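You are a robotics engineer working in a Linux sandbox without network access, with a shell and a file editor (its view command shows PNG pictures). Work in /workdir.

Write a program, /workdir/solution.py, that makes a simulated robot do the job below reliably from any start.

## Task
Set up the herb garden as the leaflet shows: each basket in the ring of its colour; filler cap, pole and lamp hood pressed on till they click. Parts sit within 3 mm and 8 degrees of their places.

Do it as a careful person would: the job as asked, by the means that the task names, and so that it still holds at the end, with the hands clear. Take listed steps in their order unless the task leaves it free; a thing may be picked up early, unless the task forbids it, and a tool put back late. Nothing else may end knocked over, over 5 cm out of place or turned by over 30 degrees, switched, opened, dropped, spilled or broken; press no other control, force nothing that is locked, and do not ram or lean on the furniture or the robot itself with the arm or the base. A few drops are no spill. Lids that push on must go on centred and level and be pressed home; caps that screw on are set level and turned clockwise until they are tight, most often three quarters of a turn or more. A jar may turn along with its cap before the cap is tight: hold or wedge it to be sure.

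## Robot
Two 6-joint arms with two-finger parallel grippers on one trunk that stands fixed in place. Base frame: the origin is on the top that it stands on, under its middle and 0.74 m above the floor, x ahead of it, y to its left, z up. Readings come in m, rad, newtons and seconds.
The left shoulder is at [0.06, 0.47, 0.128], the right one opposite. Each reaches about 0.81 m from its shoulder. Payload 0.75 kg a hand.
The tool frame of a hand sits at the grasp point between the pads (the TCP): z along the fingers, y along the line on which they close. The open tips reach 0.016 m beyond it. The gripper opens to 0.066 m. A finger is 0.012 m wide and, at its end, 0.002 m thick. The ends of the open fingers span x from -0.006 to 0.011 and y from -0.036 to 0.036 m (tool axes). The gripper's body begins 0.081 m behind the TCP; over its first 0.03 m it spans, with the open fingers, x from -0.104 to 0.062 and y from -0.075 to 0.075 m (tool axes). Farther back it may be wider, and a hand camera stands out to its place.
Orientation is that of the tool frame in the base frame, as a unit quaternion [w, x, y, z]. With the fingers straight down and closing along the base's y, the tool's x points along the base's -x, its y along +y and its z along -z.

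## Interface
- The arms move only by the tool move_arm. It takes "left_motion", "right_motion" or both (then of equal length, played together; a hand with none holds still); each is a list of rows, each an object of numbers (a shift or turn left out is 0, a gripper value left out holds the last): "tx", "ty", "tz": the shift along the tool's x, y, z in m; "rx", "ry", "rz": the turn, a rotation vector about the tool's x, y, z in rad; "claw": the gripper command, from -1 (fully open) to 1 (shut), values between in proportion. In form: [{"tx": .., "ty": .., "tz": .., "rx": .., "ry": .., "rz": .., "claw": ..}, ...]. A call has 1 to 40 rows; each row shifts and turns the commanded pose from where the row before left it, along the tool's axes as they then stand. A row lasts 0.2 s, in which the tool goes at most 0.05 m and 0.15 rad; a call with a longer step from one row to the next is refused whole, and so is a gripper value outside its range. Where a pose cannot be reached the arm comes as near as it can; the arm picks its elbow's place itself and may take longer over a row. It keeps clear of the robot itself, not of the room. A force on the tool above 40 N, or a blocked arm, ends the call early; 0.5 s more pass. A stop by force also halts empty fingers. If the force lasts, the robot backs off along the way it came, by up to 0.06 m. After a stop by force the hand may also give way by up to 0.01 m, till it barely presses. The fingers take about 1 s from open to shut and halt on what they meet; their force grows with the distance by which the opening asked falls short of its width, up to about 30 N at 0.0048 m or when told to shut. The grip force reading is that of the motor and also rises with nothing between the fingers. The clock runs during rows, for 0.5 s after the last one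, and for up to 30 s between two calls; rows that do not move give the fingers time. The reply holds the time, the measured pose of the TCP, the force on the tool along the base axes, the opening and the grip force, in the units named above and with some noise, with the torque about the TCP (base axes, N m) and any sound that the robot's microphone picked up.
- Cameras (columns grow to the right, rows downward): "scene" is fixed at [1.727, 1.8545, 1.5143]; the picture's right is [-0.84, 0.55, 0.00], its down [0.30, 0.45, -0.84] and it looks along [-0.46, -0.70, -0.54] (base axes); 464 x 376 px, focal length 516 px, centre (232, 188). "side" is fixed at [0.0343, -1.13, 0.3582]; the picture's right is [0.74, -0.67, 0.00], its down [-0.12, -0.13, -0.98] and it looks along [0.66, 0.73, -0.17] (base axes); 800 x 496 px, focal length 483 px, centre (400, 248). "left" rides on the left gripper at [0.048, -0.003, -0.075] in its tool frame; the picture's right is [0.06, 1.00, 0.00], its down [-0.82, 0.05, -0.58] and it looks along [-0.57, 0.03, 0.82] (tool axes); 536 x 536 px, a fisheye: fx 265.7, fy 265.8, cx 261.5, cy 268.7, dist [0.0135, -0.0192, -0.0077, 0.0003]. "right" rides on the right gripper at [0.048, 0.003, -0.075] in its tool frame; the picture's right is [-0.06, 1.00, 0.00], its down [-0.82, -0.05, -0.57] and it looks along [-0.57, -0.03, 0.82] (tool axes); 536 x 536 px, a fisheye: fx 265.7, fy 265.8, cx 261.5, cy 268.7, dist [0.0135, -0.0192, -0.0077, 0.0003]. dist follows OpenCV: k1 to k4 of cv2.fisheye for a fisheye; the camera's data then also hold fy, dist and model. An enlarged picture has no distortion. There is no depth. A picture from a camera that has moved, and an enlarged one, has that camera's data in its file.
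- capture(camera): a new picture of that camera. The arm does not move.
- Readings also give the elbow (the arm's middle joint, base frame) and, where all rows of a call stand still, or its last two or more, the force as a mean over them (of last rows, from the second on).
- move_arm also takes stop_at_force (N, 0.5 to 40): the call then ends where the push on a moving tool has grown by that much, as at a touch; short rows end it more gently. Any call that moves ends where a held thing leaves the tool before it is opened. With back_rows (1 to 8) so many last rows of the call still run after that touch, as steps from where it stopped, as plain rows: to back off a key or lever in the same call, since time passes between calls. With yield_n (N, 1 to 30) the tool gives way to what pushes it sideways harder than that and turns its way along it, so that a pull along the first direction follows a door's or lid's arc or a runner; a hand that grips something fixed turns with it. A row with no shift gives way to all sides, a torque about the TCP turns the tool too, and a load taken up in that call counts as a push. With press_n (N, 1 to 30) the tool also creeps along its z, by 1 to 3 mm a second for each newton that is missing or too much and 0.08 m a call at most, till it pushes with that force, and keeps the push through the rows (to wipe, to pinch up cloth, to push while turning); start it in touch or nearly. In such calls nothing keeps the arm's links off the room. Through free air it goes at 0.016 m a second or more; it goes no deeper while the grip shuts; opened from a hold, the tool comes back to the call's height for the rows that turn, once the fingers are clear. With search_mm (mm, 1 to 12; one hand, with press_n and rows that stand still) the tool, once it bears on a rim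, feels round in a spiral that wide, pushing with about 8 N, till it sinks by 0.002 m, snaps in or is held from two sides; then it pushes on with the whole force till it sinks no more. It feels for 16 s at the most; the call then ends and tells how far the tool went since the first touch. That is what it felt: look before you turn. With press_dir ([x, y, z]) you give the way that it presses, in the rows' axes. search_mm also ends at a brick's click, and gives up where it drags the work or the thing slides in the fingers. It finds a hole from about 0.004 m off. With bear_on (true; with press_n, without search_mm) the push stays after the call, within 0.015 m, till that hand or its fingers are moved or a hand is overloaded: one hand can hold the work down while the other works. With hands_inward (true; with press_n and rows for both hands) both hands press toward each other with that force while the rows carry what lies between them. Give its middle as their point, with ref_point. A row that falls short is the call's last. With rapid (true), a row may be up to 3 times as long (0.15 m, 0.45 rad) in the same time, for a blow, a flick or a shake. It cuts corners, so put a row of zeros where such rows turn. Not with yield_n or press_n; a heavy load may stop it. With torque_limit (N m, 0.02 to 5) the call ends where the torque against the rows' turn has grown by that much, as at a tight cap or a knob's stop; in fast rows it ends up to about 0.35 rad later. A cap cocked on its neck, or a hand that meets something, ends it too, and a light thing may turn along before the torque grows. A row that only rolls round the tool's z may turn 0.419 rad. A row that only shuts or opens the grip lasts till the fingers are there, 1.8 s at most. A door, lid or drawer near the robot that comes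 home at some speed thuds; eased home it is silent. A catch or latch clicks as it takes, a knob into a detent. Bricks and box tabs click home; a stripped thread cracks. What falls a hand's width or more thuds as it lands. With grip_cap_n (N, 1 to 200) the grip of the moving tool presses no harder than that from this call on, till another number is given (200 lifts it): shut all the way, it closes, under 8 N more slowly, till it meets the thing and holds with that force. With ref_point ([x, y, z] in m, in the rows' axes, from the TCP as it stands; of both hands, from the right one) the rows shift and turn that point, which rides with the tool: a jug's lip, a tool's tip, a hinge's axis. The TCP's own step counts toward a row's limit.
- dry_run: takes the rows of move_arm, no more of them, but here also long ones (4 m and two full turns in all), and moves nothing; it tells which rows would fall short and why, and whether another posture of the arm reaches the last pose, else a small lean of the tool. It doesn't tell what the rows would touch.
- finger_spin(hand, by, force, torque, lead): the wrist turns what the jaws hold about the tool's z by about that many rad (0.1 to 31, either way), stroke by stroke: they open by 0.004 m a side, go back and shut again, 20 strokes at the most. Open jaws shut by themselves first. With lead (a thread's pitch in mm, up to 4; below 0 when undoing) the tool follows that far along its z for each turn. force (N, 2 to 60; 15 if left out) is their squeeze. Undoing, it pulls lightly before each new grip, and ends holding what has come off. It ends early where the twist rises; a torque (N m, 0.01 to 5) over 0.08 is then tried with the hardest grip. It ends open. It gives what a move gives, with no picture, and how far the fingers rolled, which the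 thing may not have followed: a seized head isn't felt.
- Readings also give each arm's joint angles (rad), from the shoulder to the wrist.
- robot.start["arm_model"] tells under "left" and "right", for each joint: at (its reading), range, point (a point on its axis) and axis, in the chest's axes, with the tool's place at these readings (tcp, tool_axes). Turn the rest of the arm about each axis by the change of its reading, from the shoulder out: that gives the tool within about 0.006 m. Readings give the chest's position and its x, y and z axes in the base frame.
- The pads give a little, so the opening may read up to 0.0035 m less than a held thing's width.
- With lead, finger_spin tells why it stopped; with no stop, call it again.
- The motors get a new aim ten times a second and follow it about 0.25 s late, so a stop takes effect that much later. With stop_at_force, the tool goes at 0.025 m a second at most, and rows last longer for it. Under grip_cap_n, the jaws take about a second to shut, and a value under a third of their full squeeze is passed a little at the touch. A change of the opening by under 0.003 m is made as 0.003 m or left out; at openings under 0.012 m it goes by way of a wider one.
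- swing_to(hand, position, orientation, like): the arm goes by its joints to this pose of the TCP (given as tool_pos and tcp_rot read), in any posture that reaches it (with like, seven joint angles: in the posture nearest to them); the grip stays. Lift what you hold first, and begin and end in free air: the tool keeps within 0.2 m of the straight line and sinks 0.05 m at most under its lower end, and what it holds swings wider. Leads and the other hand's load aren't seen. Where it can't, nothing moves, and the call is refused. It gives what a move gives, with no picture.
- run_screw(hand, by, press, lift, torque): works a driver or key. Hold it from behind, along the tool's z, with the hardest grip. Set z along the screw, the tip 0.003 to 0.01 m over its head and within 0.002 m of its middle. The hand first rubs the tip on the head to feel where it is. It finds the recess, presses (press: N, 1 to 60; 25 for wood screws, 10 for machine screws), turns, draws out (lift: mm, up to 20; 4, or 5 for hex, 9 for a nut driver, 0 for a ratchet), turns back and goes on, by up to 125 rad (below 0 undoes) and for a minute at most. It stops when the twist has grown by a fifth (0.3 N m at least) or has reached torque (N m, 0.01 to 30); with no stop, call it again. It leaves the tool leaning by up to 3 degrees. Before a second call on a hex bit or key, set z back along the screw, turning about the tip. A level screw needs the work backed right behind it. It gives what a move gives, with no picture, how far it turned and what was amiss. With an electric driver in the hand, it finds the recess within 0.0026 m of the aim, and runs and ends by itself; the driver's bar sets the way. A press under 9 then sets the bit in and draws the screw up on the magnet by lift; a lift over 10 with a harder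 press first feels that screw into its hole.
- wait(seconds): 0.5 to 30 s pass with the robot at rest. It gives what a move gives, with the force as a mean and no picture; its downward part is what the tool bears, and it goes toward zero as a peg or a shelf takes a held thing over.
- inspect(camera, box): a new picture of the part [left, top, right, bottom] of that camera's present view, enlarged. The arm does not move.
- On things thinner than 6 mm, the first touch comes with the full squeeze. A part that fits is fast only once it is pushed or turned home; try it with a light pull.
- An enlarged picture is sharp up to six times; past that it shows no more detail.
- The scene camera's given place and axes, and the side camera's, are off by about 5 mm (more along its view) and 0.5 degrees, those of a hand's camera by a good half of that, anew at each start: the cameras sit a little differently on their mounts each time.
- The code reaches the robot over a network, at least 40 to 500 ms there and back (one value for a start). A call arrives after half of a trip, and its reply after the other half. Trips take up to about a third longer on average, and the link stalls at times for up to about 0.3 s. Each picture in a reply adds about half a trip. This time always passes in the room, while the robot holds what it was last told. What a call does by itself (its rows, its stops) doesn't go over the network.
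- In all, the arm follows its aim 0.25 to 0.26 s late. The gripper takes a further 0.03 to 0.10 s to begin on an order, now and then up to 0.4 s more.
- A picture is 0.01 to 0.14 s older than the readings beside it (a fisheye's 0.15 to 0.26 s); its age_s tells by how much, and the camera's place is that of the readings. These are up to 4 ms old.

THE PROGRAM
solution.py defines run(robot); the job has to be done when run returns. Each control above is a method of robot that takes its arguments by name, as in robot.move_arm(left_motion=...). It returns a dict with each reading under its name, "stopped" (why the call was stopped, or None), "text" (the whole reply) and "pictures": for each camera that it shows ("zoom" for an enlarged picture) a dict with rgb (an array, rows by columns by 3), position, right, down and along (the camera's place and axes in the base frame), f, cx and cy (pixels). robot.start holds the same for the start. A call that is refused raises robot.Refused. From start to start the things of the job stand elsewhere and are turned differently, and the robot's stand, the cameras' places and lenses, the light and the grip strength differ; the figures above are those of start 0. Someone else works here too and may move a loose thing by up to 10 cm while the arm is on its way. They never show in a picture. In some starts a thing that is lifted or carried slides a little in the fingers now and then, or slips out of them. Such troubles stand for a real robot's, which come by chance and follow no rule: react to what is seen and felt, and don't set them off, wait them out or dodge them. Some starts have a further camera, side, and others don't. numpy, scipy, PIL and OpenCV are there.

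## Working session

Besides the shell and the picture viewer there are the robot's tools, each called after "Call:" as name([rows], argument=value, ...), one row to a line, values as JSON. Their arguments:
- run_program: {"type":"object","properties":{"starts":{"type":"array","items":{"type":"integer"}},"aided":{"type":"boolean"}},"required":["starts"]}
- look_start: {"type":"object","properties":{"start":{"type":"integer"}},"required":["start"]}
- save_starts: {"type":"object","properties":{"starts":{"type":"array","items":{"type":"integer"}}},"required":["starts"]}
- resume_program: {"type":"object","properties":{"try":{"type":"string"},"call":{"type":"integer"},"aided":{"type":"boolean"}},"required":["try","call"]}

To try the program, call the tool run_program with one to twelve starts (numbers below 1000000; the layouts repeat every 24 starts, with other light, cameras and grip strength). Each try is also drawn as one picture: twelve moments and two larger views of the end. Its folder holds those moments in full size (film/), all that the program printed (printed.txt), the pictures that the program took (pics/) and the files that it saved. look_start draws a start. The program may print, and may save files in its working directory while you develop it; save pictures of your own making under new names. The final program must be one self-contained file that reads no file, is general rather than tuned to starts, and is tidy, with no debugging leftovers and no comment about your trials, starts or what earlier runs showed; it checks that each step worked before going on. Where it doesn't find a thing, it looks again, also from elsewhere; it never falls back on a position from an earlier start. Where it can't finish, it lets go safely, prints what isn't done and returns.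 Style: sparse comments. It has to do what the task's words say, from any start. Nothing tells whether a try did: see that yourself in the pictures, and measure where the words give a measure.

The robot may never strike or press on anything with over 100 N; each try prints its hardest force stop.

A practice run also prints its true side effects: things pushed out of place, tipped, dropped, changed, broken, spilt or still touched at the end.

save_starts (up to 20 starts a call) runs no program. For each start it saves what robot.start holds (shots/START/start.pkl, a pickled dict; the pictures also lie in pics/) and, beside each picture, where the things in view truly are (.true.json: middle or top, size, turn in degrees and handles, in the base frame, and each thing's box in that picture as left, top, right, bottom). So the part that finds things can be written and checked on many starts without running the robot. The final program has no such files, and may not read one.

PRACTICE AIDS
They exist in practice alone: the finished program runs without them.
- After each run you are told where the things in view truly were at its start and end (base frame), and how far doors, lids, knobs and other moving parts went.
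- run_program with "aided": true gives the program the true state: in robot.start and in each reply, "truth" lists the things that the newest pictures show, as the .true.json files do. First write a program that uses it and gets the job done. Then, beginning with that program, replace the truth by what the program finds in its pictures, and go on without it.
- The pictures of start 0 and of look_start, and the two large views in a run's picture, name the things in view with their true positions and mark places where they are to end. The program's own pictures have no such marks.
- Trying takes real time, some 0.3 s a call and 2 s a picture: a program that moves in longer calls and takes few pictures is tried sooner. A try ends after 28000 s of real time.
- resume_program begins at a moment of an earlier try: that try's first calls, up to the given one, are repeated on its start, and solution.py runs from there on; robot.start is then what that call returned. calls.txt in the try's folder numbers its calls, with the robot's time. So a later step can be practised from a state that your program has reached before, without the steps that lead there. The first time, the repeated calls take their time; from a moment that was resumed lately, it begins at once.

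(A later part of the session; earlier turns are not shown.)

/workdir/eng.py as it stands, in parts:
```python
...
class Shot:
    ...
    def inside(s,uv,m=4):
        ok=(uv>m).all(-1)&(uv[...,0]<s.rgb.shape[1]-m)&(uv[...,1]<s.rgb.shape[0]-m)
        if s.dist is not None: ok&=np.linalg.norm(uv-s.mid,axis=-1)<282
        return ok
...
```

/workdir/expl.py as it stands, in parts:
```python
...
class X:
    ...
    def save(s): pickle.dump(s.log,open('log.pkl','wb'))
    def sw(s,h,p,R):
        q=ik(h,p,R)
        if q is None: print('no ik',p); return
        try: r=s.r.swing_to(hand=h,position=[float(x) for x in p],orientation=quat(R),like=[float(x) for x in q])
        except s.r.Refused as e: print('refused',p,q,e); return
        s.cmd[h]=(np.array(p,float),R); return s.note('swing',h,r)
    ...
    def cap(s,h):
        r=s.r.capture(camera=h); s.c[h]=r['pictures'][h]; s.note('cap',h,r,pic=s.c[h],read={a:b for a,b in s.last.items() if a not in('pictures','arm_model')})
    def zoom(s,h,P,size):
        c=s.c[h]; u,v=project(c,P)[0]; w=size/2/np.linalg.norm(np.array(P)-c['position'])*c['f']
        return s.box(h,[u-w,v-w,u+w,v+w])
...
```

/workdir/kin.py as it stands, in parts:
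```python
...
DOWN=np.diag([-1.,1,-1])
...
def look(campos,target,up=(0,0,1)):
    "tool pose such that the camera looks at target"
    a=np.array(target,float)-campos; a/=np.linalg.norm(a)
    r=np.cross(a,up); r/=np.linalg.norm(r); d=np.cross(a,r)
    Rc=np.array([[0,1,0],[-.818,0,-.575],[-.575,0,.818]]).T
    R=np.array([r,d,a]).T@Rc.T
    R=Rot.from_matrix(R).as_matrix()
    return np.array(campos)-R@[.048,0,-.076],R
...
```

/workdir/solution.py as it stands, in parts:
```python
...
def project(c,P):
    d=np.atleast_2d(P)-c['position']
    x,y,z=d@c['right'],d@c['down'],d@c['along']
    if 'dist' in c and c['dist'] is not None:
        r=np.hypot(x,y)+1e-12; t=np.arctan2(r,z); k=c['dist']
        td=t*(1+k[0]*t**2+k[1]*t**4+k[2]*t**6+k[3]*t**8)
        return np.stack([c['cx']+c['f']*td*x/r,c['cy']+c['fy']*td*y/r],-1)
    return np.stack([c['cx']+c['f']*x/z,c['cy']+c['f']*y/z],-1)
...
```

View /tmp/m.png

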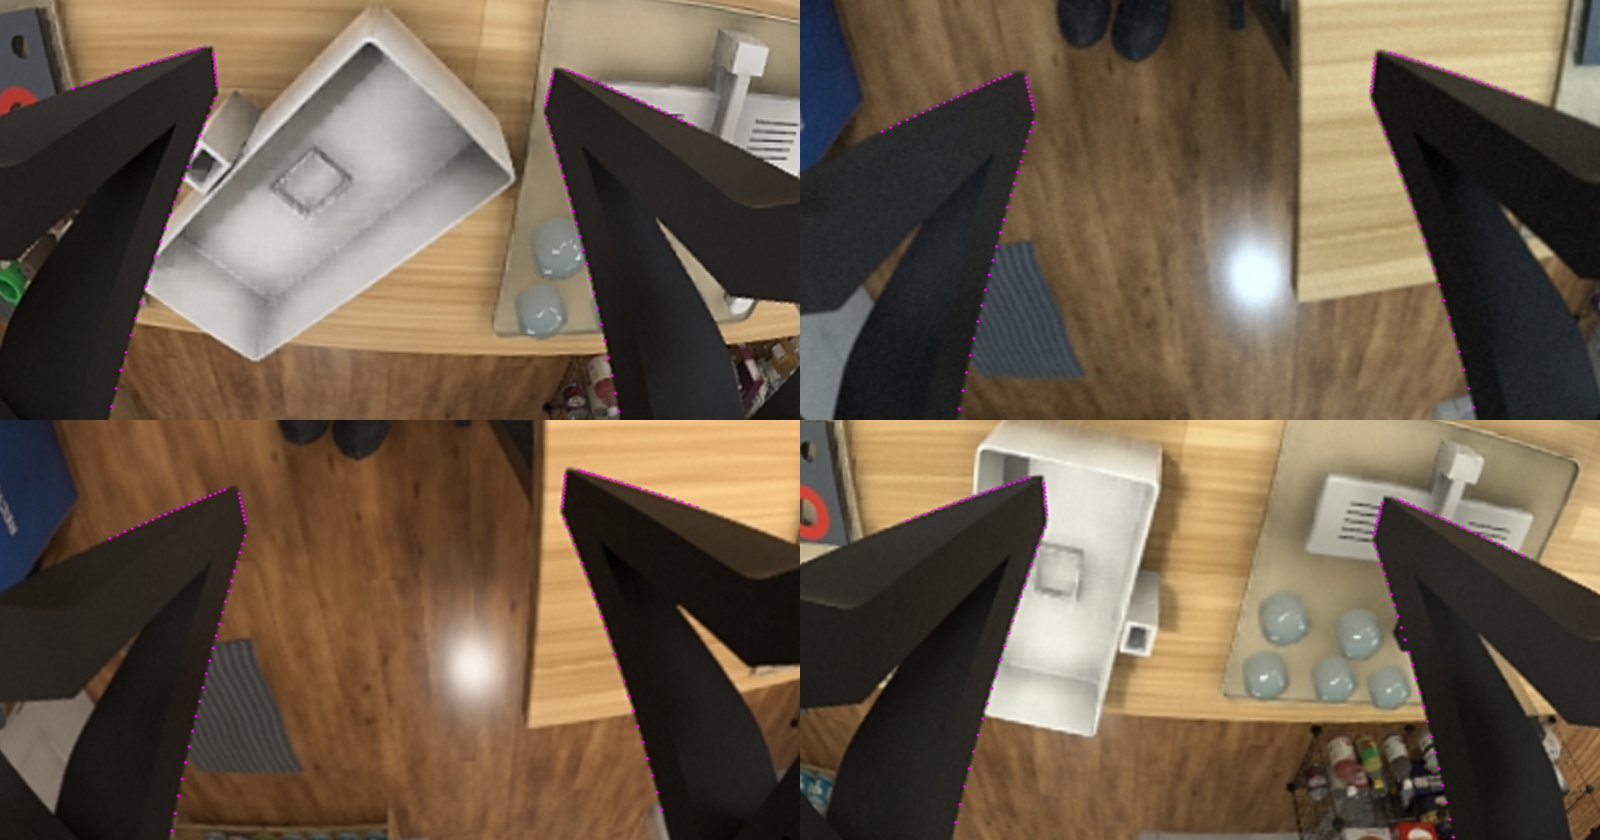

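```bash
cd /workdir
mkdir -p src; cat > src/p1_geom.py <<'E'
"""Sets up the herb garden: pump, deck, baskets, cones, domes, filler cap, pole, hood.

The hand cameras do all the finding. Parts are located by fitting their outlines,
and the same fits calibrate both arms. Poses are 4x4 matrices, in metres.
"""
import itertools

import cv2
import numpy as np
from scipy.spatial.transform import Rotation

PI = np.pi
EX, EY, EZ = np.eye(3)


# ---------------------------------------------------------------- poses

def turn(axis, angle):
    angle = np.asarray(angle, float)
    i, j = (axis + 1) % 3, (axis + 2) % 3
    T = np.zeros(angle.shape + (4, 4)) + np.eye(4)
    T[..., i, i] = T[..., j, j] = np.cos(angle)
    T[..., j, i] = np.sin(angle)
    T[..., i, j] = -np.sin(angle)
    return T


def shift(*p):
    p = np.asarray(p if len(p) == 3 else p[0], float)
    T = np.zeros(p.shape[:-1] + (4, 4)) + np.eye(4)
    T[..., :3, 3] = p
    return T


def flat(x, y, z, yaw=0.0):
    return shift(x, y, z) @ turn(2, yaw)


def twist(v):
    v = np.asarray(v, float)
    T = shift(v[..., :3])
    T[..., :3, :3] = Rotation.from_rotvec(v[..., 3:].reshape(-1, 3).copy()).as_matrix().reshape(T.shape[:-2] + (3, 3))
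    return T


def untwist(T):
    w = Rotation.from_matrix(T[..., :3, :3].reshape(-1, 3, 3)).as_rotvec()
    return np.concatenate([T[..., :3, 3], w.reshape(T.shape[:-2] + (3,))], -1)


def blend(A, B, f):
    return A @ twist(f * untwist(inv(A) @ B))


inv = np.linalg.inv
norm = np.linalg.norm


def apply(T, P):
    return np.asarray(P, float) @ np.swapaxes(T[..., :3, :3], -1, -2) + (T[..., None, :3, 3] if T.ndim > 2 else T[:3, 3])


def unit(v):
    return v / (norm(v, axis=-1, keepdims=True) + 1e-12)


def wrap(a):
    return (a + PI) % (2 * PI) - PI


def yaw_of(T):
    return np.arctan2(T[1, 0] - T[0, 1], T[0, 0] + T[1, 1])


def lean_of(T):
    return np.arccos(np.clip(T[2, 2], -1, 1))


def levelled(T, z=None):
    return flat(T[0, 3], T[1, 3], T[2, 3] if z is None else z, yaw_of(T))


def raised(T, dz):
    return shift(0, 0, dz) @ T


def pointing(heading, tilt=0.0):
    """Fingers down, their tips swung out by tilt toward the heading."""
    return turn(2, heading) @ turn(1, PI - tilt)


# ---------------------------------------------------------------- arm geometry

UPPER, FORE, HAND, CRANK = 0.3059, 0.3, 0.1998, 0.196
SIDE = {"left": -1, "right": 1}
SHOULDER = {"left": np.array([0.06, 0.47, 0.128]), "right": np.array([0.06, -0.47, 0.128])}
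LOWEST = np.array([-3.0, -1.75, 0.30, -2.9, 0.15, -2.95])
HIGHEST = np.array([3.0, 1.19, 3.0, 2.9, 2.15, 2.95])


def forward(side, q):
    s = SIDE[side]
    a, b, c, d, e, f = np.moveaxis(q, -1, 0)
    return (shift(SHOULDER[side]) @ turn(2, s * a) @ turn(1, b + CRANK) @ shift(0, 0, UPPER) @ turn(1, c - CRANK)
            @ shift(0, 0, FORE) @ turn(2, s * d) @ turn(1, e) @ turn(2, s * f) @ shift(0, 0, HAND))


def backward(side, T):
    """Joint angles for a tool pose; out of reach, the arm is stretched toward it."""
    s = SIDE[side]
    w = T[:3, 3] - HAND * T[:3, 2] - SHOULDER[side]
    d = min(norm(w), UPPER + FORE - 1e-6)
    heading, slope = np.arctan2(w[1], w[0]), np.arctan2(np.hypot(w[0], w[1]), w[2])
    b = slope - np.arccos((UPPER ** 2 + d * d - FORE ** 2) / (2 * UPPER * d)) - CRANK
    c = slope + np.arccos((FORE ** 2 + d * d - UPPER ** 2) / (2 * FORE * d)) - b
    M = inv(turn(2, heading) @ turn(1, b + c)) @ T
    return np.array([s * heading, b, c, s * np.arctan2(M[1, 2], M[0, 2]),
                     np.arccos(np.clip(M[2, 2], -1, 1)), s * np.arctan2(M[2, 1], -M[2, 0])])


def levers(q):
    """Horizontal spans of the upper arm, the forearm and the hand."""
    b, c, d, e = (q[..., i] for i in (1, 2, 3, 4))
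    hand = np.sin(b + c) * np.cos(e) + np.cos(b + c) * np.sin(e) * np.cos(d)
    return UPPER * np.sin(b + CRANK), FORE * np.sin(b + c), HAND * hand
E
cat > src/p2_vision.py <<'E'


# ---------------------------------------------------------------- edge fitting

ANY = np.zeros(3)
BRIGHT = np.ones(3) / 3
PALE = np.array([-1.0, 0.0, 1.0])


def edges(points, along, outward, tint):
    """Edge samples: place, direction, outer side and the colour weights that are higher inside."""
    return np.stack([np.broadcast_to(a, np.shape(points)) for a in (points, along, outward, tint)], 1).astype(float)


def line(a, b, outward, tint, n, trim=0.06):
    a, b = np.array(a, float), np.array(b, float)
    return edges(a + np.linspace(trim, 1 - trim, n)[:, None] * (b - a), unit(b - a), outward, tint)


def circle(centre, radius, tint, n, out=1):
    a = 2 * PI * (np.arange(n) + 0.5) / n
    d = np.stack([np.cos(a), np.sin(a), 0 * a], 1)
    return edges(centre + radius * d, np.cross(EZ, d), out * d, tint)


def frame(centre, half_x, half_y, tint, n, out=1):
    sides = [(s * EX * half_x, EY * half_y) for s in (-1, 1)] + [(s * EY * half_y, EX * half_x) for s in (-1, 1)]
    return np.concatenate([line(centre + c - u, centre + c + u, out * unit(c), tint, n, 0.15) for c, u in sides])


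def lathe(*profile, n=40):
    a = 2 * PI * np.arange(n) / n
    return np.concatenate([np.stack([r * np.cos(a), r * np.sin(a), z + 0 * a], 1) for r, z in profile])


def block(half_x, y0, y1, z0, z1, corner=0.0, bevel=0.0):
    """A box with rounded upright corners and rounded top and bottom edges."""
    arc = np.linspace(0, PI / 2, 5)
    return np.unique([(sx * (half_x - corner + (corner - bevel * (1 - np.cos(b))) * np.cos(a)),
                       y + sy * (-corner + (corner - bevel * (1 - np.cos(b))) * np.sin(a)),
                       z - sz * bevel * (1 - np.sin(b)))
                      for sx in (-1, 1) for sy, y in ((-1, y0), (1, y1)) for sz, z in ((-1, z0), (1, z1))
                      for a in arc for b in arc], axis=0)


def rim(solid, eye):
    """The corners of a convex solid's outline from the eye, and the outward normals between them."""
    d = unit(solid - eye)
    axis = unit(d.min(0) + d.max(0))
    u = unit(np.cross(axis, EX if abs(axis[0]) < 0.8 else EY))
    xy = np.stack([d @ u, d @ np.cross(axis, u)], 1) / np.maximum(d @ axis, 0.05)[:, None]
    a = solid[cv2.convexHull(xy.astype(np.float32), returnPoints=False)[:, 0]]
    n = unit(np.cross(np.roll(a, -1, 0) - a, a - eye))
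    return a, n * -np.sign((n @ d.mean(0)).sum())


def covered(points, solids, eye, margin=0.008):
    d = unit(points - eye)
    hidden = np.zeros(d.shape[:-1], bool)
    for solid in solids:
        hidden |= (d @ rim(solid, eye)[1].T).max(-1) < margin
    return hidden


def outline(solids, eye, tint, n):
    """The outer contour of several convex solids."""
    rims = [rim(s, eye) for s in solids]
    spans = [norm(unit(np.roll(a, -1, 0) - eye) - unit(a - eye), axis=1) for a, _ in rims]
    step = sum(s.sum() for s in spans) / n
    out = []
    for k, ((a, normal), span) in enumerate(zip(rims, spans)):
        at, ends = np.arange(step / 2, span.sum(), step), np.cumsum(span)
        i = np.searchsorted(ends, at)
        along = (np.roll(a, -1, 0) - a)[i]
        points = a[i] + along * (1 - (ends[i] - at) / span[i])[:, None]
        free = ~covered(points, solids[:k] + solids[k + 1:], eye, 0.004)
        out.append(edges(points, unit(along), normal[i], tint)[free])
    return np.concatenate(out)


class Shot:
    """A picture of a hand camera. Points are given in the camera's frame."""

    def __init__(self, picture):
        self.rgb = picture["rgb"].astype(np.float32)
        axes = np.array([picture["right"], picture["down"], picture["along"]]).T
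        self.read = shift(picture["position"])
        self.read[:3, :3] = Rotation.from_matrix(axes).as_matrix()
        self.dist = picture.get("dist")
        self.focal = np.array([picture["f"], picture.get("fy", picture["f"])])
        self.centre = np.array([picture["cx"], picture["cy"]])
        self.blockers = []

    def pixels(self, P):
        if self.dist is None:
            return self.centre + self.focal * P[..., :2] / np.maximum(P[..., 2:], 1e-3)
        r = np.hypot(P[..., 0], P[..., 1]) + 1e-12
        t = np.arctan2(r, P[..., 2])
        bend = 1 + sum(k * np.minimum(t * t, 1.5) ** (i + 1) for i, k in enumerate(self.dist))
        return self.centre + self.focal * P[..., :2] * (t * bend / r)[..., None]

    def sample(self, uv):
        grid = (uv.reshape(-1, uv.shape[-2], 2) - 0.5).astype(np.float32)
        parts = [cv2.remap(self.rgb, grid[i:i + 30000], None, cv2.INTER_LINEAR) for i in range(0, len(grid), 30000)]
        return np.concatenate(parts).reshape(uv.shape[:-1] + (3,))

    def shows(self, P, blockers=()):
        uv = self.pixels(P)
        ok = (uv > 5).all(-1) & (uv < np.array(self.rgb.shape[1::-1]) - 5).all(-1) & (unit(P)[..., 2] > 0.49)
        return ok & ~covered(P, self.blockers + list(blockers), np.zeros(3))

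    def normals(self, T, e):
        P = apply(T, e[:, 0])
        uv = self.pixels(P)
        along = unit(self.pixels(apply(T, e[:, 0] + 1e-4 * e[:, 1])) - uv)
        normal = along[..., ::-1] * [1, -1]
        outward = self.pixels(apply(T, e[:, 0] + 1e-4 * e[:, 2])) - uv
        return uv, along, normal * np.where((normal * outward).sum(-1, keepdims=True) < 0, -1, 1)

    def measure(self, T, e, span, faint=4.0):
        """For each edge sample the strongest edge within span pixels across it."""
        uv, along, normal = self.normals(T, e)
        k = np.arange(-span - 2, span + 2.1, 0.5)
        at = uv[:, None] + k[:, None] * normal[:, None]
        s = sum(self.sample(at + a * along[:, None]) for a in (-1.5, -0.5, 0.5, 1.5)) / 4
        g = contrast((s[:, :-4] + s[:, 1:-3] - s[:, 3:-1] - s[:, 4:]) / 2, e[:, None, 3])
        k = k[3:-3]
        peak = (g[:, 1:-1] >= g[:, :-2]) & (g[:, 1:-1] > g[:, 2:]) & (g[:, 1:-1] > faint)
        i = np.argmax(np.sqrt(np.abs(g[:, 1:-1])) * peak * np.exp(-0.6 * (k / span) ** 2), 1)
        rows = np.arange(len(e))
        a, b, c = g[rows, i], g[rows, i + 1], g[rows, i + 2]
        off = k[i] + 0.25 * np.clip((a - c) / np.minimum(a - 2 * b + c, -1e-6), -1, 1)
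        return uv + off[:, None] * normal, normal, peak[rows, i]


def contrast(step, tint):
    return np.where(tint.any(-1), (step * tint).sum(-1), norm(step, axis=-1) / 1.7)


class Fit:
    """Fits a model's edges to a shot, from a guess with the given covariance, in the model's frame."""

    def __init__(self, shot, model, guess, cov, spans=(5, 3, 2), blockers=(), start=None):
        self.T = guess if start is None else start
        self.support, self.count = 0.0, 0
        firm = inv(cov)
        nudges = twist(np.vstack([np.zeros(6), 1e-5 * np.eye(6)]))
        for span in spans:
            e = model(inv(self.T)[:3, 3])
            e = e[shot.shows(apply(self.T, e[:, 0]), blockers)]
            if len(e) < 8:
                self.support, self.count = 0.0, 0
                return
            found, normal, ok = shot.measure(self.T, e, span)
            for _ in range(4):
                r = ((shot.pixels(apply(self.T @ nudges, e[:, 0])) - found) * normal).sum(-1)
                r, J = r[0], (r[1:] - r[0]).T / 1e-5
                w = ok / (1 + (r / (0.3 * span)) ** 2) ** 2 / (0.5 * span) ** 2
                self.H, self.g = J.T @ (J * w[:, None]), J.T @ (w * r)
                step = -np.linalg.solve(self.H + firm, self.g - firm @ untwist(inv(self.T) @ guess))
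                self.T, self.g = self.T @ twist(step), self.g + self.H @ step
            self.count = len(e)
            self.support = np.mean(ok & (np.abs(r + J @ step) < 1.0))
            self.cov = inv(self.H + firm)


def scan(shot, model, poses, gap=2.5, blockers=()):
    """How well the model's edges show at each of many nearby poses."""
    e = model(inv(poses[len(poses) // 2])[:3, 3])
    uv, _, normal = shot.normals(poses, e)
    g = contrast(shot.sample(uv - gap * normal) - shot.sample(uv + gap * normal), e[:, 3])
    seen = shot.shows(apply(poses, e[:, 0]), blockers)
    return (np.clip(g / 25, -0.5, 1) * seen).sum(1) / (0.75 * seen.sum(1) + 0.25 * len(e))


def spread(*sigmas):
    return np.diag(np.square(sigmas))


def carried(cov, T):
    """A pose covariance of frame A, seen in frame B = A @ T."""
    R, p = T[:3, :3], T[:3, 3]
    M = np.block([[R.T, R.T @ np.cross(np.eye(3), p).T], [np.zeros((3, 3)), R.T]])
    return M @ cov @ M.T


# ---------------------------------------------------------------- calibration

SHOT_NOISE = spread(*[0.0003] * 3, *[0.0015] * 3)


class Survey:
    """Finds each arm's joint offsets, bending and camera mount from sightings of things at rest."""

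    PER_ARM = [0.035, 0.02, 0.02, 0.07, 0.05, 0.05] + [0.0025] * 3 + [0.007] * 3 + [0.015] * 3 + [0.0015] * 3 + [0.003] * 2

    def __init__(self, mounts):
        self.mounts = mounts
        self.sigma = np.array(self.PER_ARM * 2)
        self.x = np.zeros(len(self.sigma))
        self.cov = np.diag(self.sigma ** 2)
        self.marks, self.sightings = [], []

    def own(self, side, x=None):
        n = len(self.PER_ARM)
        start = n * (side == "right")
        return (self.x if x is None else x)[..., start:start + n]

    def offsets(self, side, q, x=None):
        a = self.own(side, x)
        upper, fore, hand = levers(q)
        load = np.stack([0 * fore, upper + fore - 0.45, fore - 0.28, 0 * fore, hand, 0 * fore], -1)
        return a[..., :6] + a[..., [12, 12, 13, 13, 14, 14]] * load

    def footing(self, side, x=None):
        a = self.own(side, x)
        return shift(SHOULDER[side] + a[..., 15:18]) @ turn(0, a[..., 18]) @ turn(1, a[..., 19]) @ shift(-SHOULDER[side])

    def tool(self, side, q, x=None):
        return self.footing(side, x) @ forward(side, q + self.offsets(side, q, x))

    def mount(self, side, x=None):
        return self.mounts[side] @ twist(self.own(side, x)[..., 6:12])

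    def camera(self, shot):
        return self.tool(shot.side, shot.q) @ self.mount(shot.side)

    def joints(self, side, T):
        q = backward(side, inv(self.footing(side)) @ T)
        return q - self.offsets(side, q - self.offsets(side, q))

    def add_mark(self, T, reach=0.05, yaw=0.3):
        self.marks.append((len(self.x), T))
        self.sigma = np.r_[self.sigma, reach, reach, yaw]
        self.x = np.r_[self.x, 0, 0, 0]
        self.cov = np.pad(self.cov, (0, 3))
        self.cov[-3:, -3:] = spread(reach, reach, yaw)
        return len(self.marks) - 1

    def mark(self, mark, x=None):
        i, T = self.marks[mark]
        a = (self.x if x is None else x)[..., i:i + 3]
        return T @ shift(a * [1, 1, 0]) @ turn(2, a[..., 2])

    def view(self, side, q, mark, x):
        """A mark's pose in the camera's frame; mark None is the tool itself."""
        seen = np.eye(4) if mark is None else inv(self.tool(side, q, x)) @ self.mark(mark, x)
        return inv(self.mount(side, x)) @ seen

    def linear(self, side, q, mark, T=None):
        views = self.view(side, q, mark, self.x + np.vstack([0 * self.x, 1e-6 * np.eye(len(self.x))]))
        r = untwist(inv(views[0] if T is None else T) @ views)
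        return views[0], r[0], (r[1:] - r[0]).T / 1e-6

    def expect(self, shot, mark):
        T, _, J = self.linear(shot.side, shot.q, mark)
        return T, J @ self.cov @ J.T + carried(SHOT_NOISE, T)

    def add(self, shot, mark, fit):
        noise = carried(SHOT_NOISE, fit.T) * (0.05 if mark is None else 1)
        soften = inv(np.eye(6) + fit.H @ noise)
        self.sightings.append((shot.side, shot.q, mark, fit.T, soften @ fit.H, soften @ fit.g))
        self.solve()

    def solve(self):
        for _ in range(3):
            H, g = np.diag(self.sigma ** -2), self.x / self.sigma ** 2
            for side, q, mark, T, firm, pull in self.sightings:
                _, r, J = self.linear(side, q, mark, T)
                H += J.T @ firm @ J
                g += J.T @ (firm @ r + pull)
            self.cov = inv(H)
            self.x = self.x - self.cov @ g
E
cat > src/p3_models.py <<'E'


# ---------------------------------------------------------------- the parts

TRAY = 0.004
HUES = {"green": (-0.6, 1, -0.4), "yellow": (0.5, 0.5, -1), "red": (1, -0.5, -0.5),
        "purple": (0.45, -1, 0.55), "blue": (-1, 0, 1)}
RINGS = {"green": (-0.09, -0.0283, 0), "yellow": (0, -0.0283, 0), "red": (0.09, -0.0283, 0),
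         "purple": (-0.045, 0.0298, 0), "blue": (0.045, 0.0298, 0)}
FILLER = np.array([0.11, 0.034, 0])
SOCKET = np.array([0, 0.077, 0.075])

TANK = [block(0.135, -0.0625, 0.0625, 0, 0.075, 0.007), block(0.0165, 0.0645, 0.0895, 0, 0.075)]


def finger_edges(gap):
    e = []
    for s in (-1, 1):
        y = s * gap / 2
        e += [line((-0.0015, y, 0.0154), (-0.0124, y, -0.05), (-1, -s, 0), -BRIGHT, 24, 0.03),
              line((-0.0015, y, 0.0154), (0.0083, y, 0.0154), (0, -s, 1), -BRIGHT, 10, 0.15),
              line((0.0083, y + s * 0.0018, 0.0154), (0.0174, y + s * 0.0105, -0.02), (1, s, 0), -BRIGHT, 20, 0.05)]
    return np.concatenate(e)


def finger_solids(gap):
    blade = [(-0.0015, 0, 0.0154), (0.0083, 0, 0.0154), (0.0083, 0.002, 0.0154), (-0.0015, 0.002, 0.0154),
             (-0.014, 0, -0.06), (-0.014, 0.02, -0.06), (0.025, 0, -0.05), (0.025, 0.019, -0.05)]
    knuckle = [(x, y, z) for x, z in ((0.023, -0.04), (0.031, -0.048), (0.031, -0.06), (-0.005, -0.075))
               for y in (0, 0.024)]
    return [(np.array(p) + [0, gap / 2, 0]) * [1, s, 1] for s in (-1, 1) for p in (blade, knuckle)]


def tank_edges(eye):
    e = [outline(TANK, eye, PALE, 200), frame(SOCKET, 0.0125, 0.0085, -BRIGHT, 5)]
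    return np.concatenate(e)


def deck_edges(eye):
    e = [circle(FILLER, 0.0097, ANY, 12)]
    for colour, at in RINGS.items():
        e += [circle(at, 0.0291, HUES[colour], 36), circle(at, 0.0153, HUES[colour], 18, -1)]
    return np.concatenate(e)
E
cat > build.py <<'E'
import glob,sys
parts=[open(f).read() for f in sorted(glob.glob('/workdir/src/p*.py'))]
open('/workdir/lib.py','w').write(''.join(parts))
extra=''.join(open(f).read() for f in sys.argv[1:])
open('/workdir/solution.py','w').write(''.join(parts)+extra)
E
cat > off.py <<'E'
from lib import *
import pickle,json,glob
from PIL import Image
np.set_printoptions(linewidth=200,suppress=True)
def show(ims,cols,out='/tmp/m.png'):
    h=max(i.shape[0] for i in ims);w=max(i.shape[1] for i in ims);rows=-(-len(ims)//cols)
    m=np.zeros((rows*h,cols*w,3),np.uint8)
    for k,i in enumerate(ims): m[k//cols*h:k//cols*h+i.shape[0],k%cols*w:k%cols*w+i.shape[1]]=i
    cv2.imwrite(out,m[...,::-1])
def load(run): return pickle.load(open(f'/workdir/runs/{run}/log.pkl','rb'))
def rpose(r,h):
    q=r[h+'_tcp_rot'];T=shift(r[h+'_tool_pos']);T[:3,:3]=Rotation.from_quat([*q[1:],q[0]]).as_matrix();return T
def mounts(s):
    st=pickle.load(open(f'/workdir/shots/{s%24}/start.pkl','rb'))
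    return {h:inv(rpose(st,h))@Shot(st['pictures'][h]).read for h in SIDE}
def mkshot(pic,h,sv,gap=.066):
    s=Shot(pic);s.side=h;s.q=backward(h,s.read@inv(sv.mounts[h]));s.gap=gap
    s.blockers=[apply(inv(sv.mount(h)),f) for f in finger_solids(gap)];return s
def pic(path):
    c=json.load(open(path+'.json'));c={k:np.array(v) if isinstance(v,list) else v for k,v in c.items()};c['rgb']=np.array(Image.open(path+'.png').convert('RGB'));return c
def draw(sh,T,e,scale=1,im=None,col=(255,0,255),all=False,gamma=1):
    if im is None: im=cv2.resize((255*(np.clip(sh.rgb,0,255)/255)**gamma).astype(np.uint8),None,fx=scale,fy=scale,interpolation=cv2.INTER_CUBIC)
    if callable(e): e=e(inv(T)[:3,3])
    P=apply(T,e[:,0] if e.ndim==3 else e)
    if not all: P=P[sh.shows(P)]
    for u in sh.pixels(P)*scale:
        if abs(u).max()<5000: cv2.circle(im,(int(u[0]*16-8),int(u[1]*16-8)),14,col,-1,cv2.LINE_AA,4)
    return im
def rect(sh,T,w,h,res,step=.01,gamma=1):
    "plane z=0 of T (camera frame)"
    A,B=np.meshgrid(np.arange(-w/2,w/2,res)+res/2,np.arange(h/2,-h/2,-res)-res/2)
    im=(255*(np.clip(sh.sample(sh.pixels(apply(T,np.stack([A,B,0*A],-1)))),0,255)/255)**gamma).astype(np.uint8)
    H,W=im.shape[:2]
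    for k in range(-40,41):
        if not step: break
        x=int(round(W/2+k*step/res));y=int(round(H/2+k*step/res));col=(255,0,0) if k%5==0 else (0,255,255)
        if 0<=x<W: im[::6,x]=col
        if 0<=y<H: im[y,::6]=col
    return im
E
python3 build.py; cat > cal8.py <<'E'
from off import *
import time
def grid(r,n): g=np.linspace(-r,r,n); return shift([(a,b,0) for a in g for b in g])
def sight(sv,s,mark,model):
    T,cov=sv.expect(s,mark); start=None
    sd=np.sqrt(cov[0,0]+cov[1,1])
    if sd>.004:
        P=T@grid(min(3*sd,.05),25); start=P[scan(s,model,P,5).argmax()]
    f=Fit(s,model,T,cov,(16,10,6,3,2) if sd>.004 else (5,3,2),start=start)
    return f
for k,D,K in((0,flat(.422,-.233,.016,np.radians(94)),flat(.483,.097,0,np.radians(138))),(1,flat(.405,-.225,.016,np.radians(90)),flat(.502,.09,0,np.radians(147)))):
    L=load(f'008_start{k}');sv=Survey(mounts(k));d=sv.add_mark(D);t=sv.add_mark(K@shift(0,-.0135,0))
    C=[e for e in L if e['kind']=='cap'];R=C[:22];Lf=C[25:41]
    for e in (R[1],R[2],Lf[-1],Lf[-2]):
        s=mkshot(e['pic'],e['h'],sv);s.blockers=[];T,cov=sv.expect(s,None);m=lambda eye:finger_edges(.066)
        g=np.linspace(-.006,.006,13);P=T@shift(list(itertools.product(g,g,g)));f=Fit(s,m,T,cov,(6,4,3,2),start=P[scan(s,m,P).argmax()]);sv.add(s,None,f);print('fing',f.support)
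    t0=time.time();ims=[]
    for E_,mk,model in((R,d,deck_edges),(Lf[3:]+Lf[:3],t,tank_edges),(Lf,d,deck_edges)):
        out=[]
        for e in E_:
            s=mkshot(e['pic'],e['h'],sv);T0,_=sv.expect(s,mk);f=sight(sv,s,mk,model)
            out.append((round(f.support,2),round(norm(untwist(inv(T0)@f.T)[:3])*1e3,1)))
            if f.support>.6 and f.count>60: sv.add(s,mk,f)
            if mk==t and len(ims)<3:
                im=draw(s,f.T,model)
                for b in s.blockers: draw(s,np.eye(4),outline([b],np.zeros(3),ANY,80),im=im,col=(0,255,0),all=True)
                ims.append(im)
        print(np.array(out).T)
    for h in SIDE: a=sv.own(h);print(h,np.degrees(a[:6]).round(2),(a[6:]*1e3).round(1))
    print(untwist(inv(D)@sv.mark(d)).round(4),untwist(inv(K@shift(0,-.0135,0))@sv.mark(t)).round(4),time.time()-t0)
    pickle.dump(sv,open(f'/workdir/sv{k}.pkl','wb'))
show(ims,3)
E
python3 cal8.py
```

```text
fing 0.8981481481481481
fing 0.9907407407407407
fing 1.0
fing 0.8518518518518519
[[ 1.    1.    0.99  1.    1.    1.    1.    0.99  1.    1.    1.    1.    1.    1.    1.    1.    0.99  1.    1.    1.    1.    1.  ]
 [12.1   2.    0.9   0.2   0.5   0.2   0.8   0.9   0.4   0.2   0.5   0.1   0.2   0.1   0.2   0.2   0.3   0.1   0.5   0.6   0.4   0.1 ]]
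[[ 0.98  0.63  0.93  1.    0.99  0.98  0.67  0.99  0.75  1.    1.    0.97  0.76  0.86  1.    0.98]
 [12.6   4.4   1.3   1.3   0.5   0.4   0.8   0.3   0.3   0.6   0.2   0.7   0.3   0.3   0.2   0.5 ]]
[[ 0.94  0.98  0.97  0.95  0.92  0.97  1.    0.95  0.96  0.94  0.97  1.    0.96  1.    0.93  0.96]
 [21.7   1.3   0.5   0.7   1.1   0.2   0.4   0.5   0.5   1.1   0.2   0.4   0.9   0.8   0.3   0.7 ]]
left [-1.46  0.3  -0.11  4.33 -0.05 -1.17] [  2.9   0.1  -0.5   2.8   2.3  -5.4 -10.8   1.6   7.5   0.1  -1.   -0.1   0.6  -4.6]
right [ 1.68  0.35  0.27 -6.06 -0.93  1.57] [  1.8  -1.7   1.4   1.8  -3.1   1.5   4.8  -4.7   2.5  -0.1   1.1   0.2 -10.   -7.6]
[-0.0054 -0.0004  0.      0.      0.     -0.0068] [-0.0048  0.003   0.      0.      0.     -0.0026] 2.666330575942993
fing 0.9814814814814815
fing 1.0
fing 1.0
fing 0.75
[[ 1.    1.    1.    1.    1.    1.    1.    0.98  1.    1.    1.    1.    1.    1.    1.    1.    0.99  1.    1.    1.    1.    1.  ]
 [12.8   1.8   1.1   0.5   0.6   0.3   0.6   0.9   0.6   0.4   0.4   0.3   0.1   0.3   0.4   0.2   0.5   0.2   0.2   0.3   0.3   0.3 ]]
[[0.99 0.48 0.86 0.98 0.99 0.84 0.65 0.99 0.75 0.99 1.   0.88 0.97 0.59 1.   0.97]
 [8.7  4.   0.5  2.3  1.2  0.1  2.1  0.3  0.3  0.6  0.3  1.1  0.7  0.1  0.1  0.6 ]]
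[[ 0.86  0.96  0.95  0.96  0.84  0.98  1.    0.91  0.96  0.89  0.92  0.94  0.94  1.    0.97  0.98]
 [16.1   0.8   1.4   0.8   0.3   0.7   0.7   0.7   0.3   0.9   0.3   0.2   0.4   0.4   0.5   0.4 ]]
left [ 1.02  0.29 -0.27 -0.69 -2.12 -0.08] [  3.3   4.3   0.5   2.    2.1   0.6 -13.6  -1.1  -1.3  -0.1   0.7   0.4  -0.4   0.5]
right [-1.26 -0.08 -0.17  0.91  2.54  1.54] [-1.  -2.   3.   2.6 -3.7  3.3 -6.3 -2.8  3.3  0.1 -0.7 -1.5  4.1  1.9]
[-0.0053  0.0039  0.      0.      0.     -0.0192] [-0.0064  0.0047  0.      0.      0.     -0.0145] 2.396054983139038
```

View /tmp/m.png

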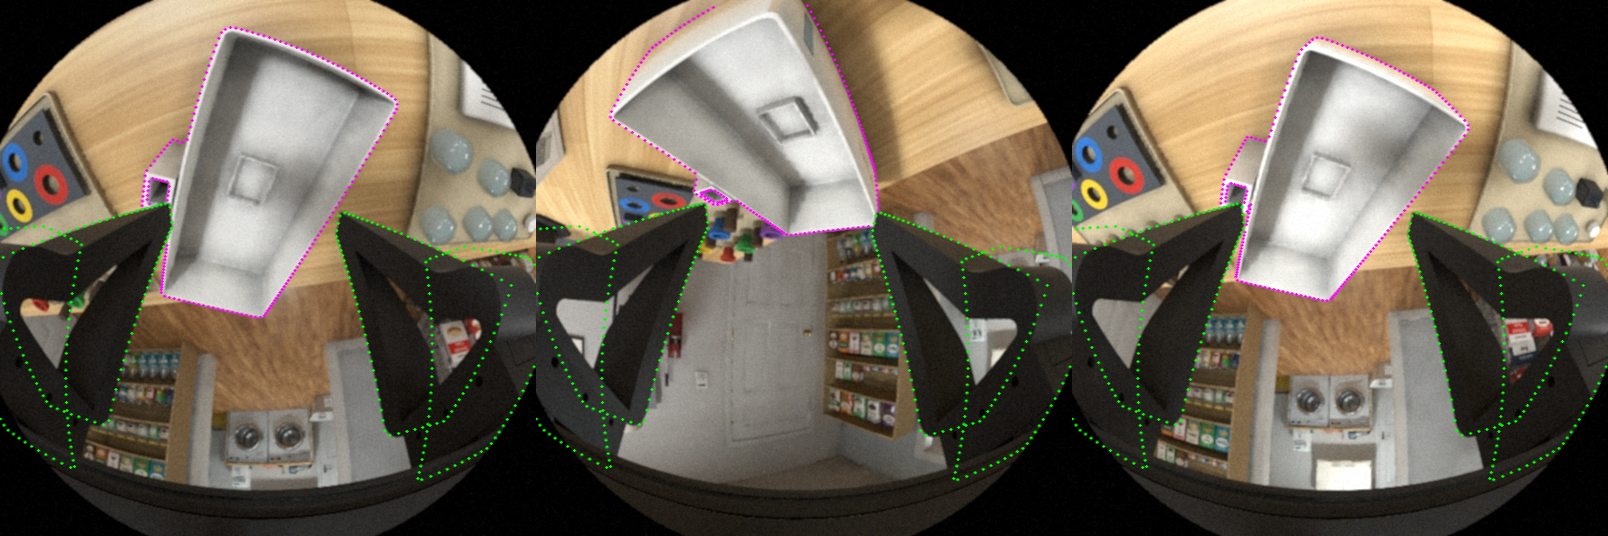

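```bash
cd /workdir
python3 - <<'E'
from off import *
import kin
sv=pickle.load(open('sv0.pkl','rb'))
def view(h,cam,tgt,off=.15):
    p,R=kin.look(np.array(cam),tgt,(0,0,-1));T=shift(p);T[:3,:3]=R
    T=T@shift(.048,0,-.076)@turn(1,-off)@shift(-.048,0,.076)
    q=sv.joints(h,T);Tr=forward(h,q+[0,-.02,-.011,0,0,0]);print(h,T[:3,3].round(3),q.round(2))
    return (h,Tr[:3,3].tolist(),Tr[:3,:3].tolist())
V=[('left',[.40,.45,.27],None,[]),('left',[.45,.72,.27],None,[])]
def add(h,cam,tgt,zs,off=0):
    v=view(h,cam,tgt,off);V.append((*v,zs))
add('left',[.57,.72,.10],[.57,.53,.02],[([.6,.535,.02],.07),([.53,.535,.03],.07),([.53,.535,.17],.07),([.607,.459,.02],.09),([.5,.461,.02],.09)])
add('left',[.36,.66,.085],[.37,.39,.02],[([.36,.39,.02],.11),([.42,.45,.02],.12)])
add('left',[.42,.64,.2],[.55,.53,.1],[([.53,.535,.17],.06),([.6,.535,.02],.08)])
V.append(('left',[.45,.65,.27],None,[]))
add('left',[.5,.56,.34],[.58,.53,.0],[([.53,.535,.18],.06),([.6,.535,.02],.11),([.5,.461,.03],.11)],-.3)
V.append(('left',[.35,.42,.25],None,[]))
add('left',[.235,.42,.1],[.36,.39,.02],[([.35,.39,.02],.07),([.42,.39,.02],.23)])
V.append(('left',[.33,.35,.2],None,[]))
add('left',[.40,.30,.13],[.5,.42,.02],[([.5,.461,.02],.08),([.537,.307,.02],.08)])
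V.append(('left',[.35,.35,.25],None,[]))
V.append(('right',[.38,-.45,.2],None,[]))
add('right',[.37,-.26,.10],[.52,-.2,.02],[([.514,-.172,.026],.07),([.519,-.237,.029],.07)])
add('right',[.44,-.24,.18],[.52,-.2,.02],[([.514,-.172,.04],.07),([.519,-.237,.04],.07)],-.3)
V.append(('right',[.38,-.45,.2],None,[]))
add('right',[.39,-.50,.06],[.41,-.3,.02],[([.37,-.37,.012],.06),([.39,-.235,.02],.1),([.48,-.36,.012],.06)])
open('/tmp/x.py','w').write(open('kin.py').read()+open('expl.py').read()+f'V={V!r}\n'+'''
def run(robot):
    x=X(robot)
    for h,p,R,zs in V:
        if x.sw(h,p,DOWN if R is None else np.array(R)) is None or not zs: continue
        robot.wait(seconds=1); x.cap(h)
        c=x.c[h]
        for P,w in zs:
            x.zoom(h,c['position']+FIX[h](np.array(P),c),w)
    x.save()
''')
# aim zooms with the calibrated model
V2=[]
for h,p,R,zs in V:
    if R is not None:
        T=shift(p);T[:3,:3]=R;q=backward(h,T)+[0,.02,.011,0,0,0];M=forward(h,q)@sv.mounts[h]@inv(sv.tool(h,q)@sv.mount(h))
        zs=[(apply(M,P).tolist(),w) for P,w in zs]
    V2.append((h,p,R,zs))
open('solution.py','w').write(open('kin.py').read()+open('expl.py').read()+f'V={V2!r}\n'+'''
def run(robot):
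    x=X(robot)
    for h,p,R,zs in V:
        if x.sw(h,p,DOWN if R is None else np.array(R)) is None or not zs: continue
        robot.wait(seconds=1); x.cap(h)
        for P,w in zs: x.zoom(h,P,w)
    x.save()
''')
E
```

```text
left [0.57  0.639 0.061] [-0.47  0.96  0.67  0.42  1.77 -2.01]
left [0.363 0.574 0.06 ] [-0.65  0.3   1.94  0.49  1.41 -2.43]
left [0.477 0.591 0.151] [-0.43  0.16  1.69  0.35  1.15 -1.29]
left [0.491 0.563 0.251] [-0.07  0.9   0.2  -0.62  2.59 -0.82]
left [0.307 0.403 0.049] [ 0.3  -0.36  2.65 -0.1   0.45  0.08]
left [0.445 0.354 0.075] [ 0.48  0.2   1.88 -0.47  1.01  1.55]
right [ 0.443 -0.231  0.056] [ 0.57  0.19  2.01 -0.11  0.47  0.36]
right [ 0.453 -0.234  0.091] [0.5  0.7  1.01 0.14 1.84 0.03]
right [ 0.399 -0.413  0.038] [-0.28  0.26  2.14  0.99  1.11 -2.32]
```

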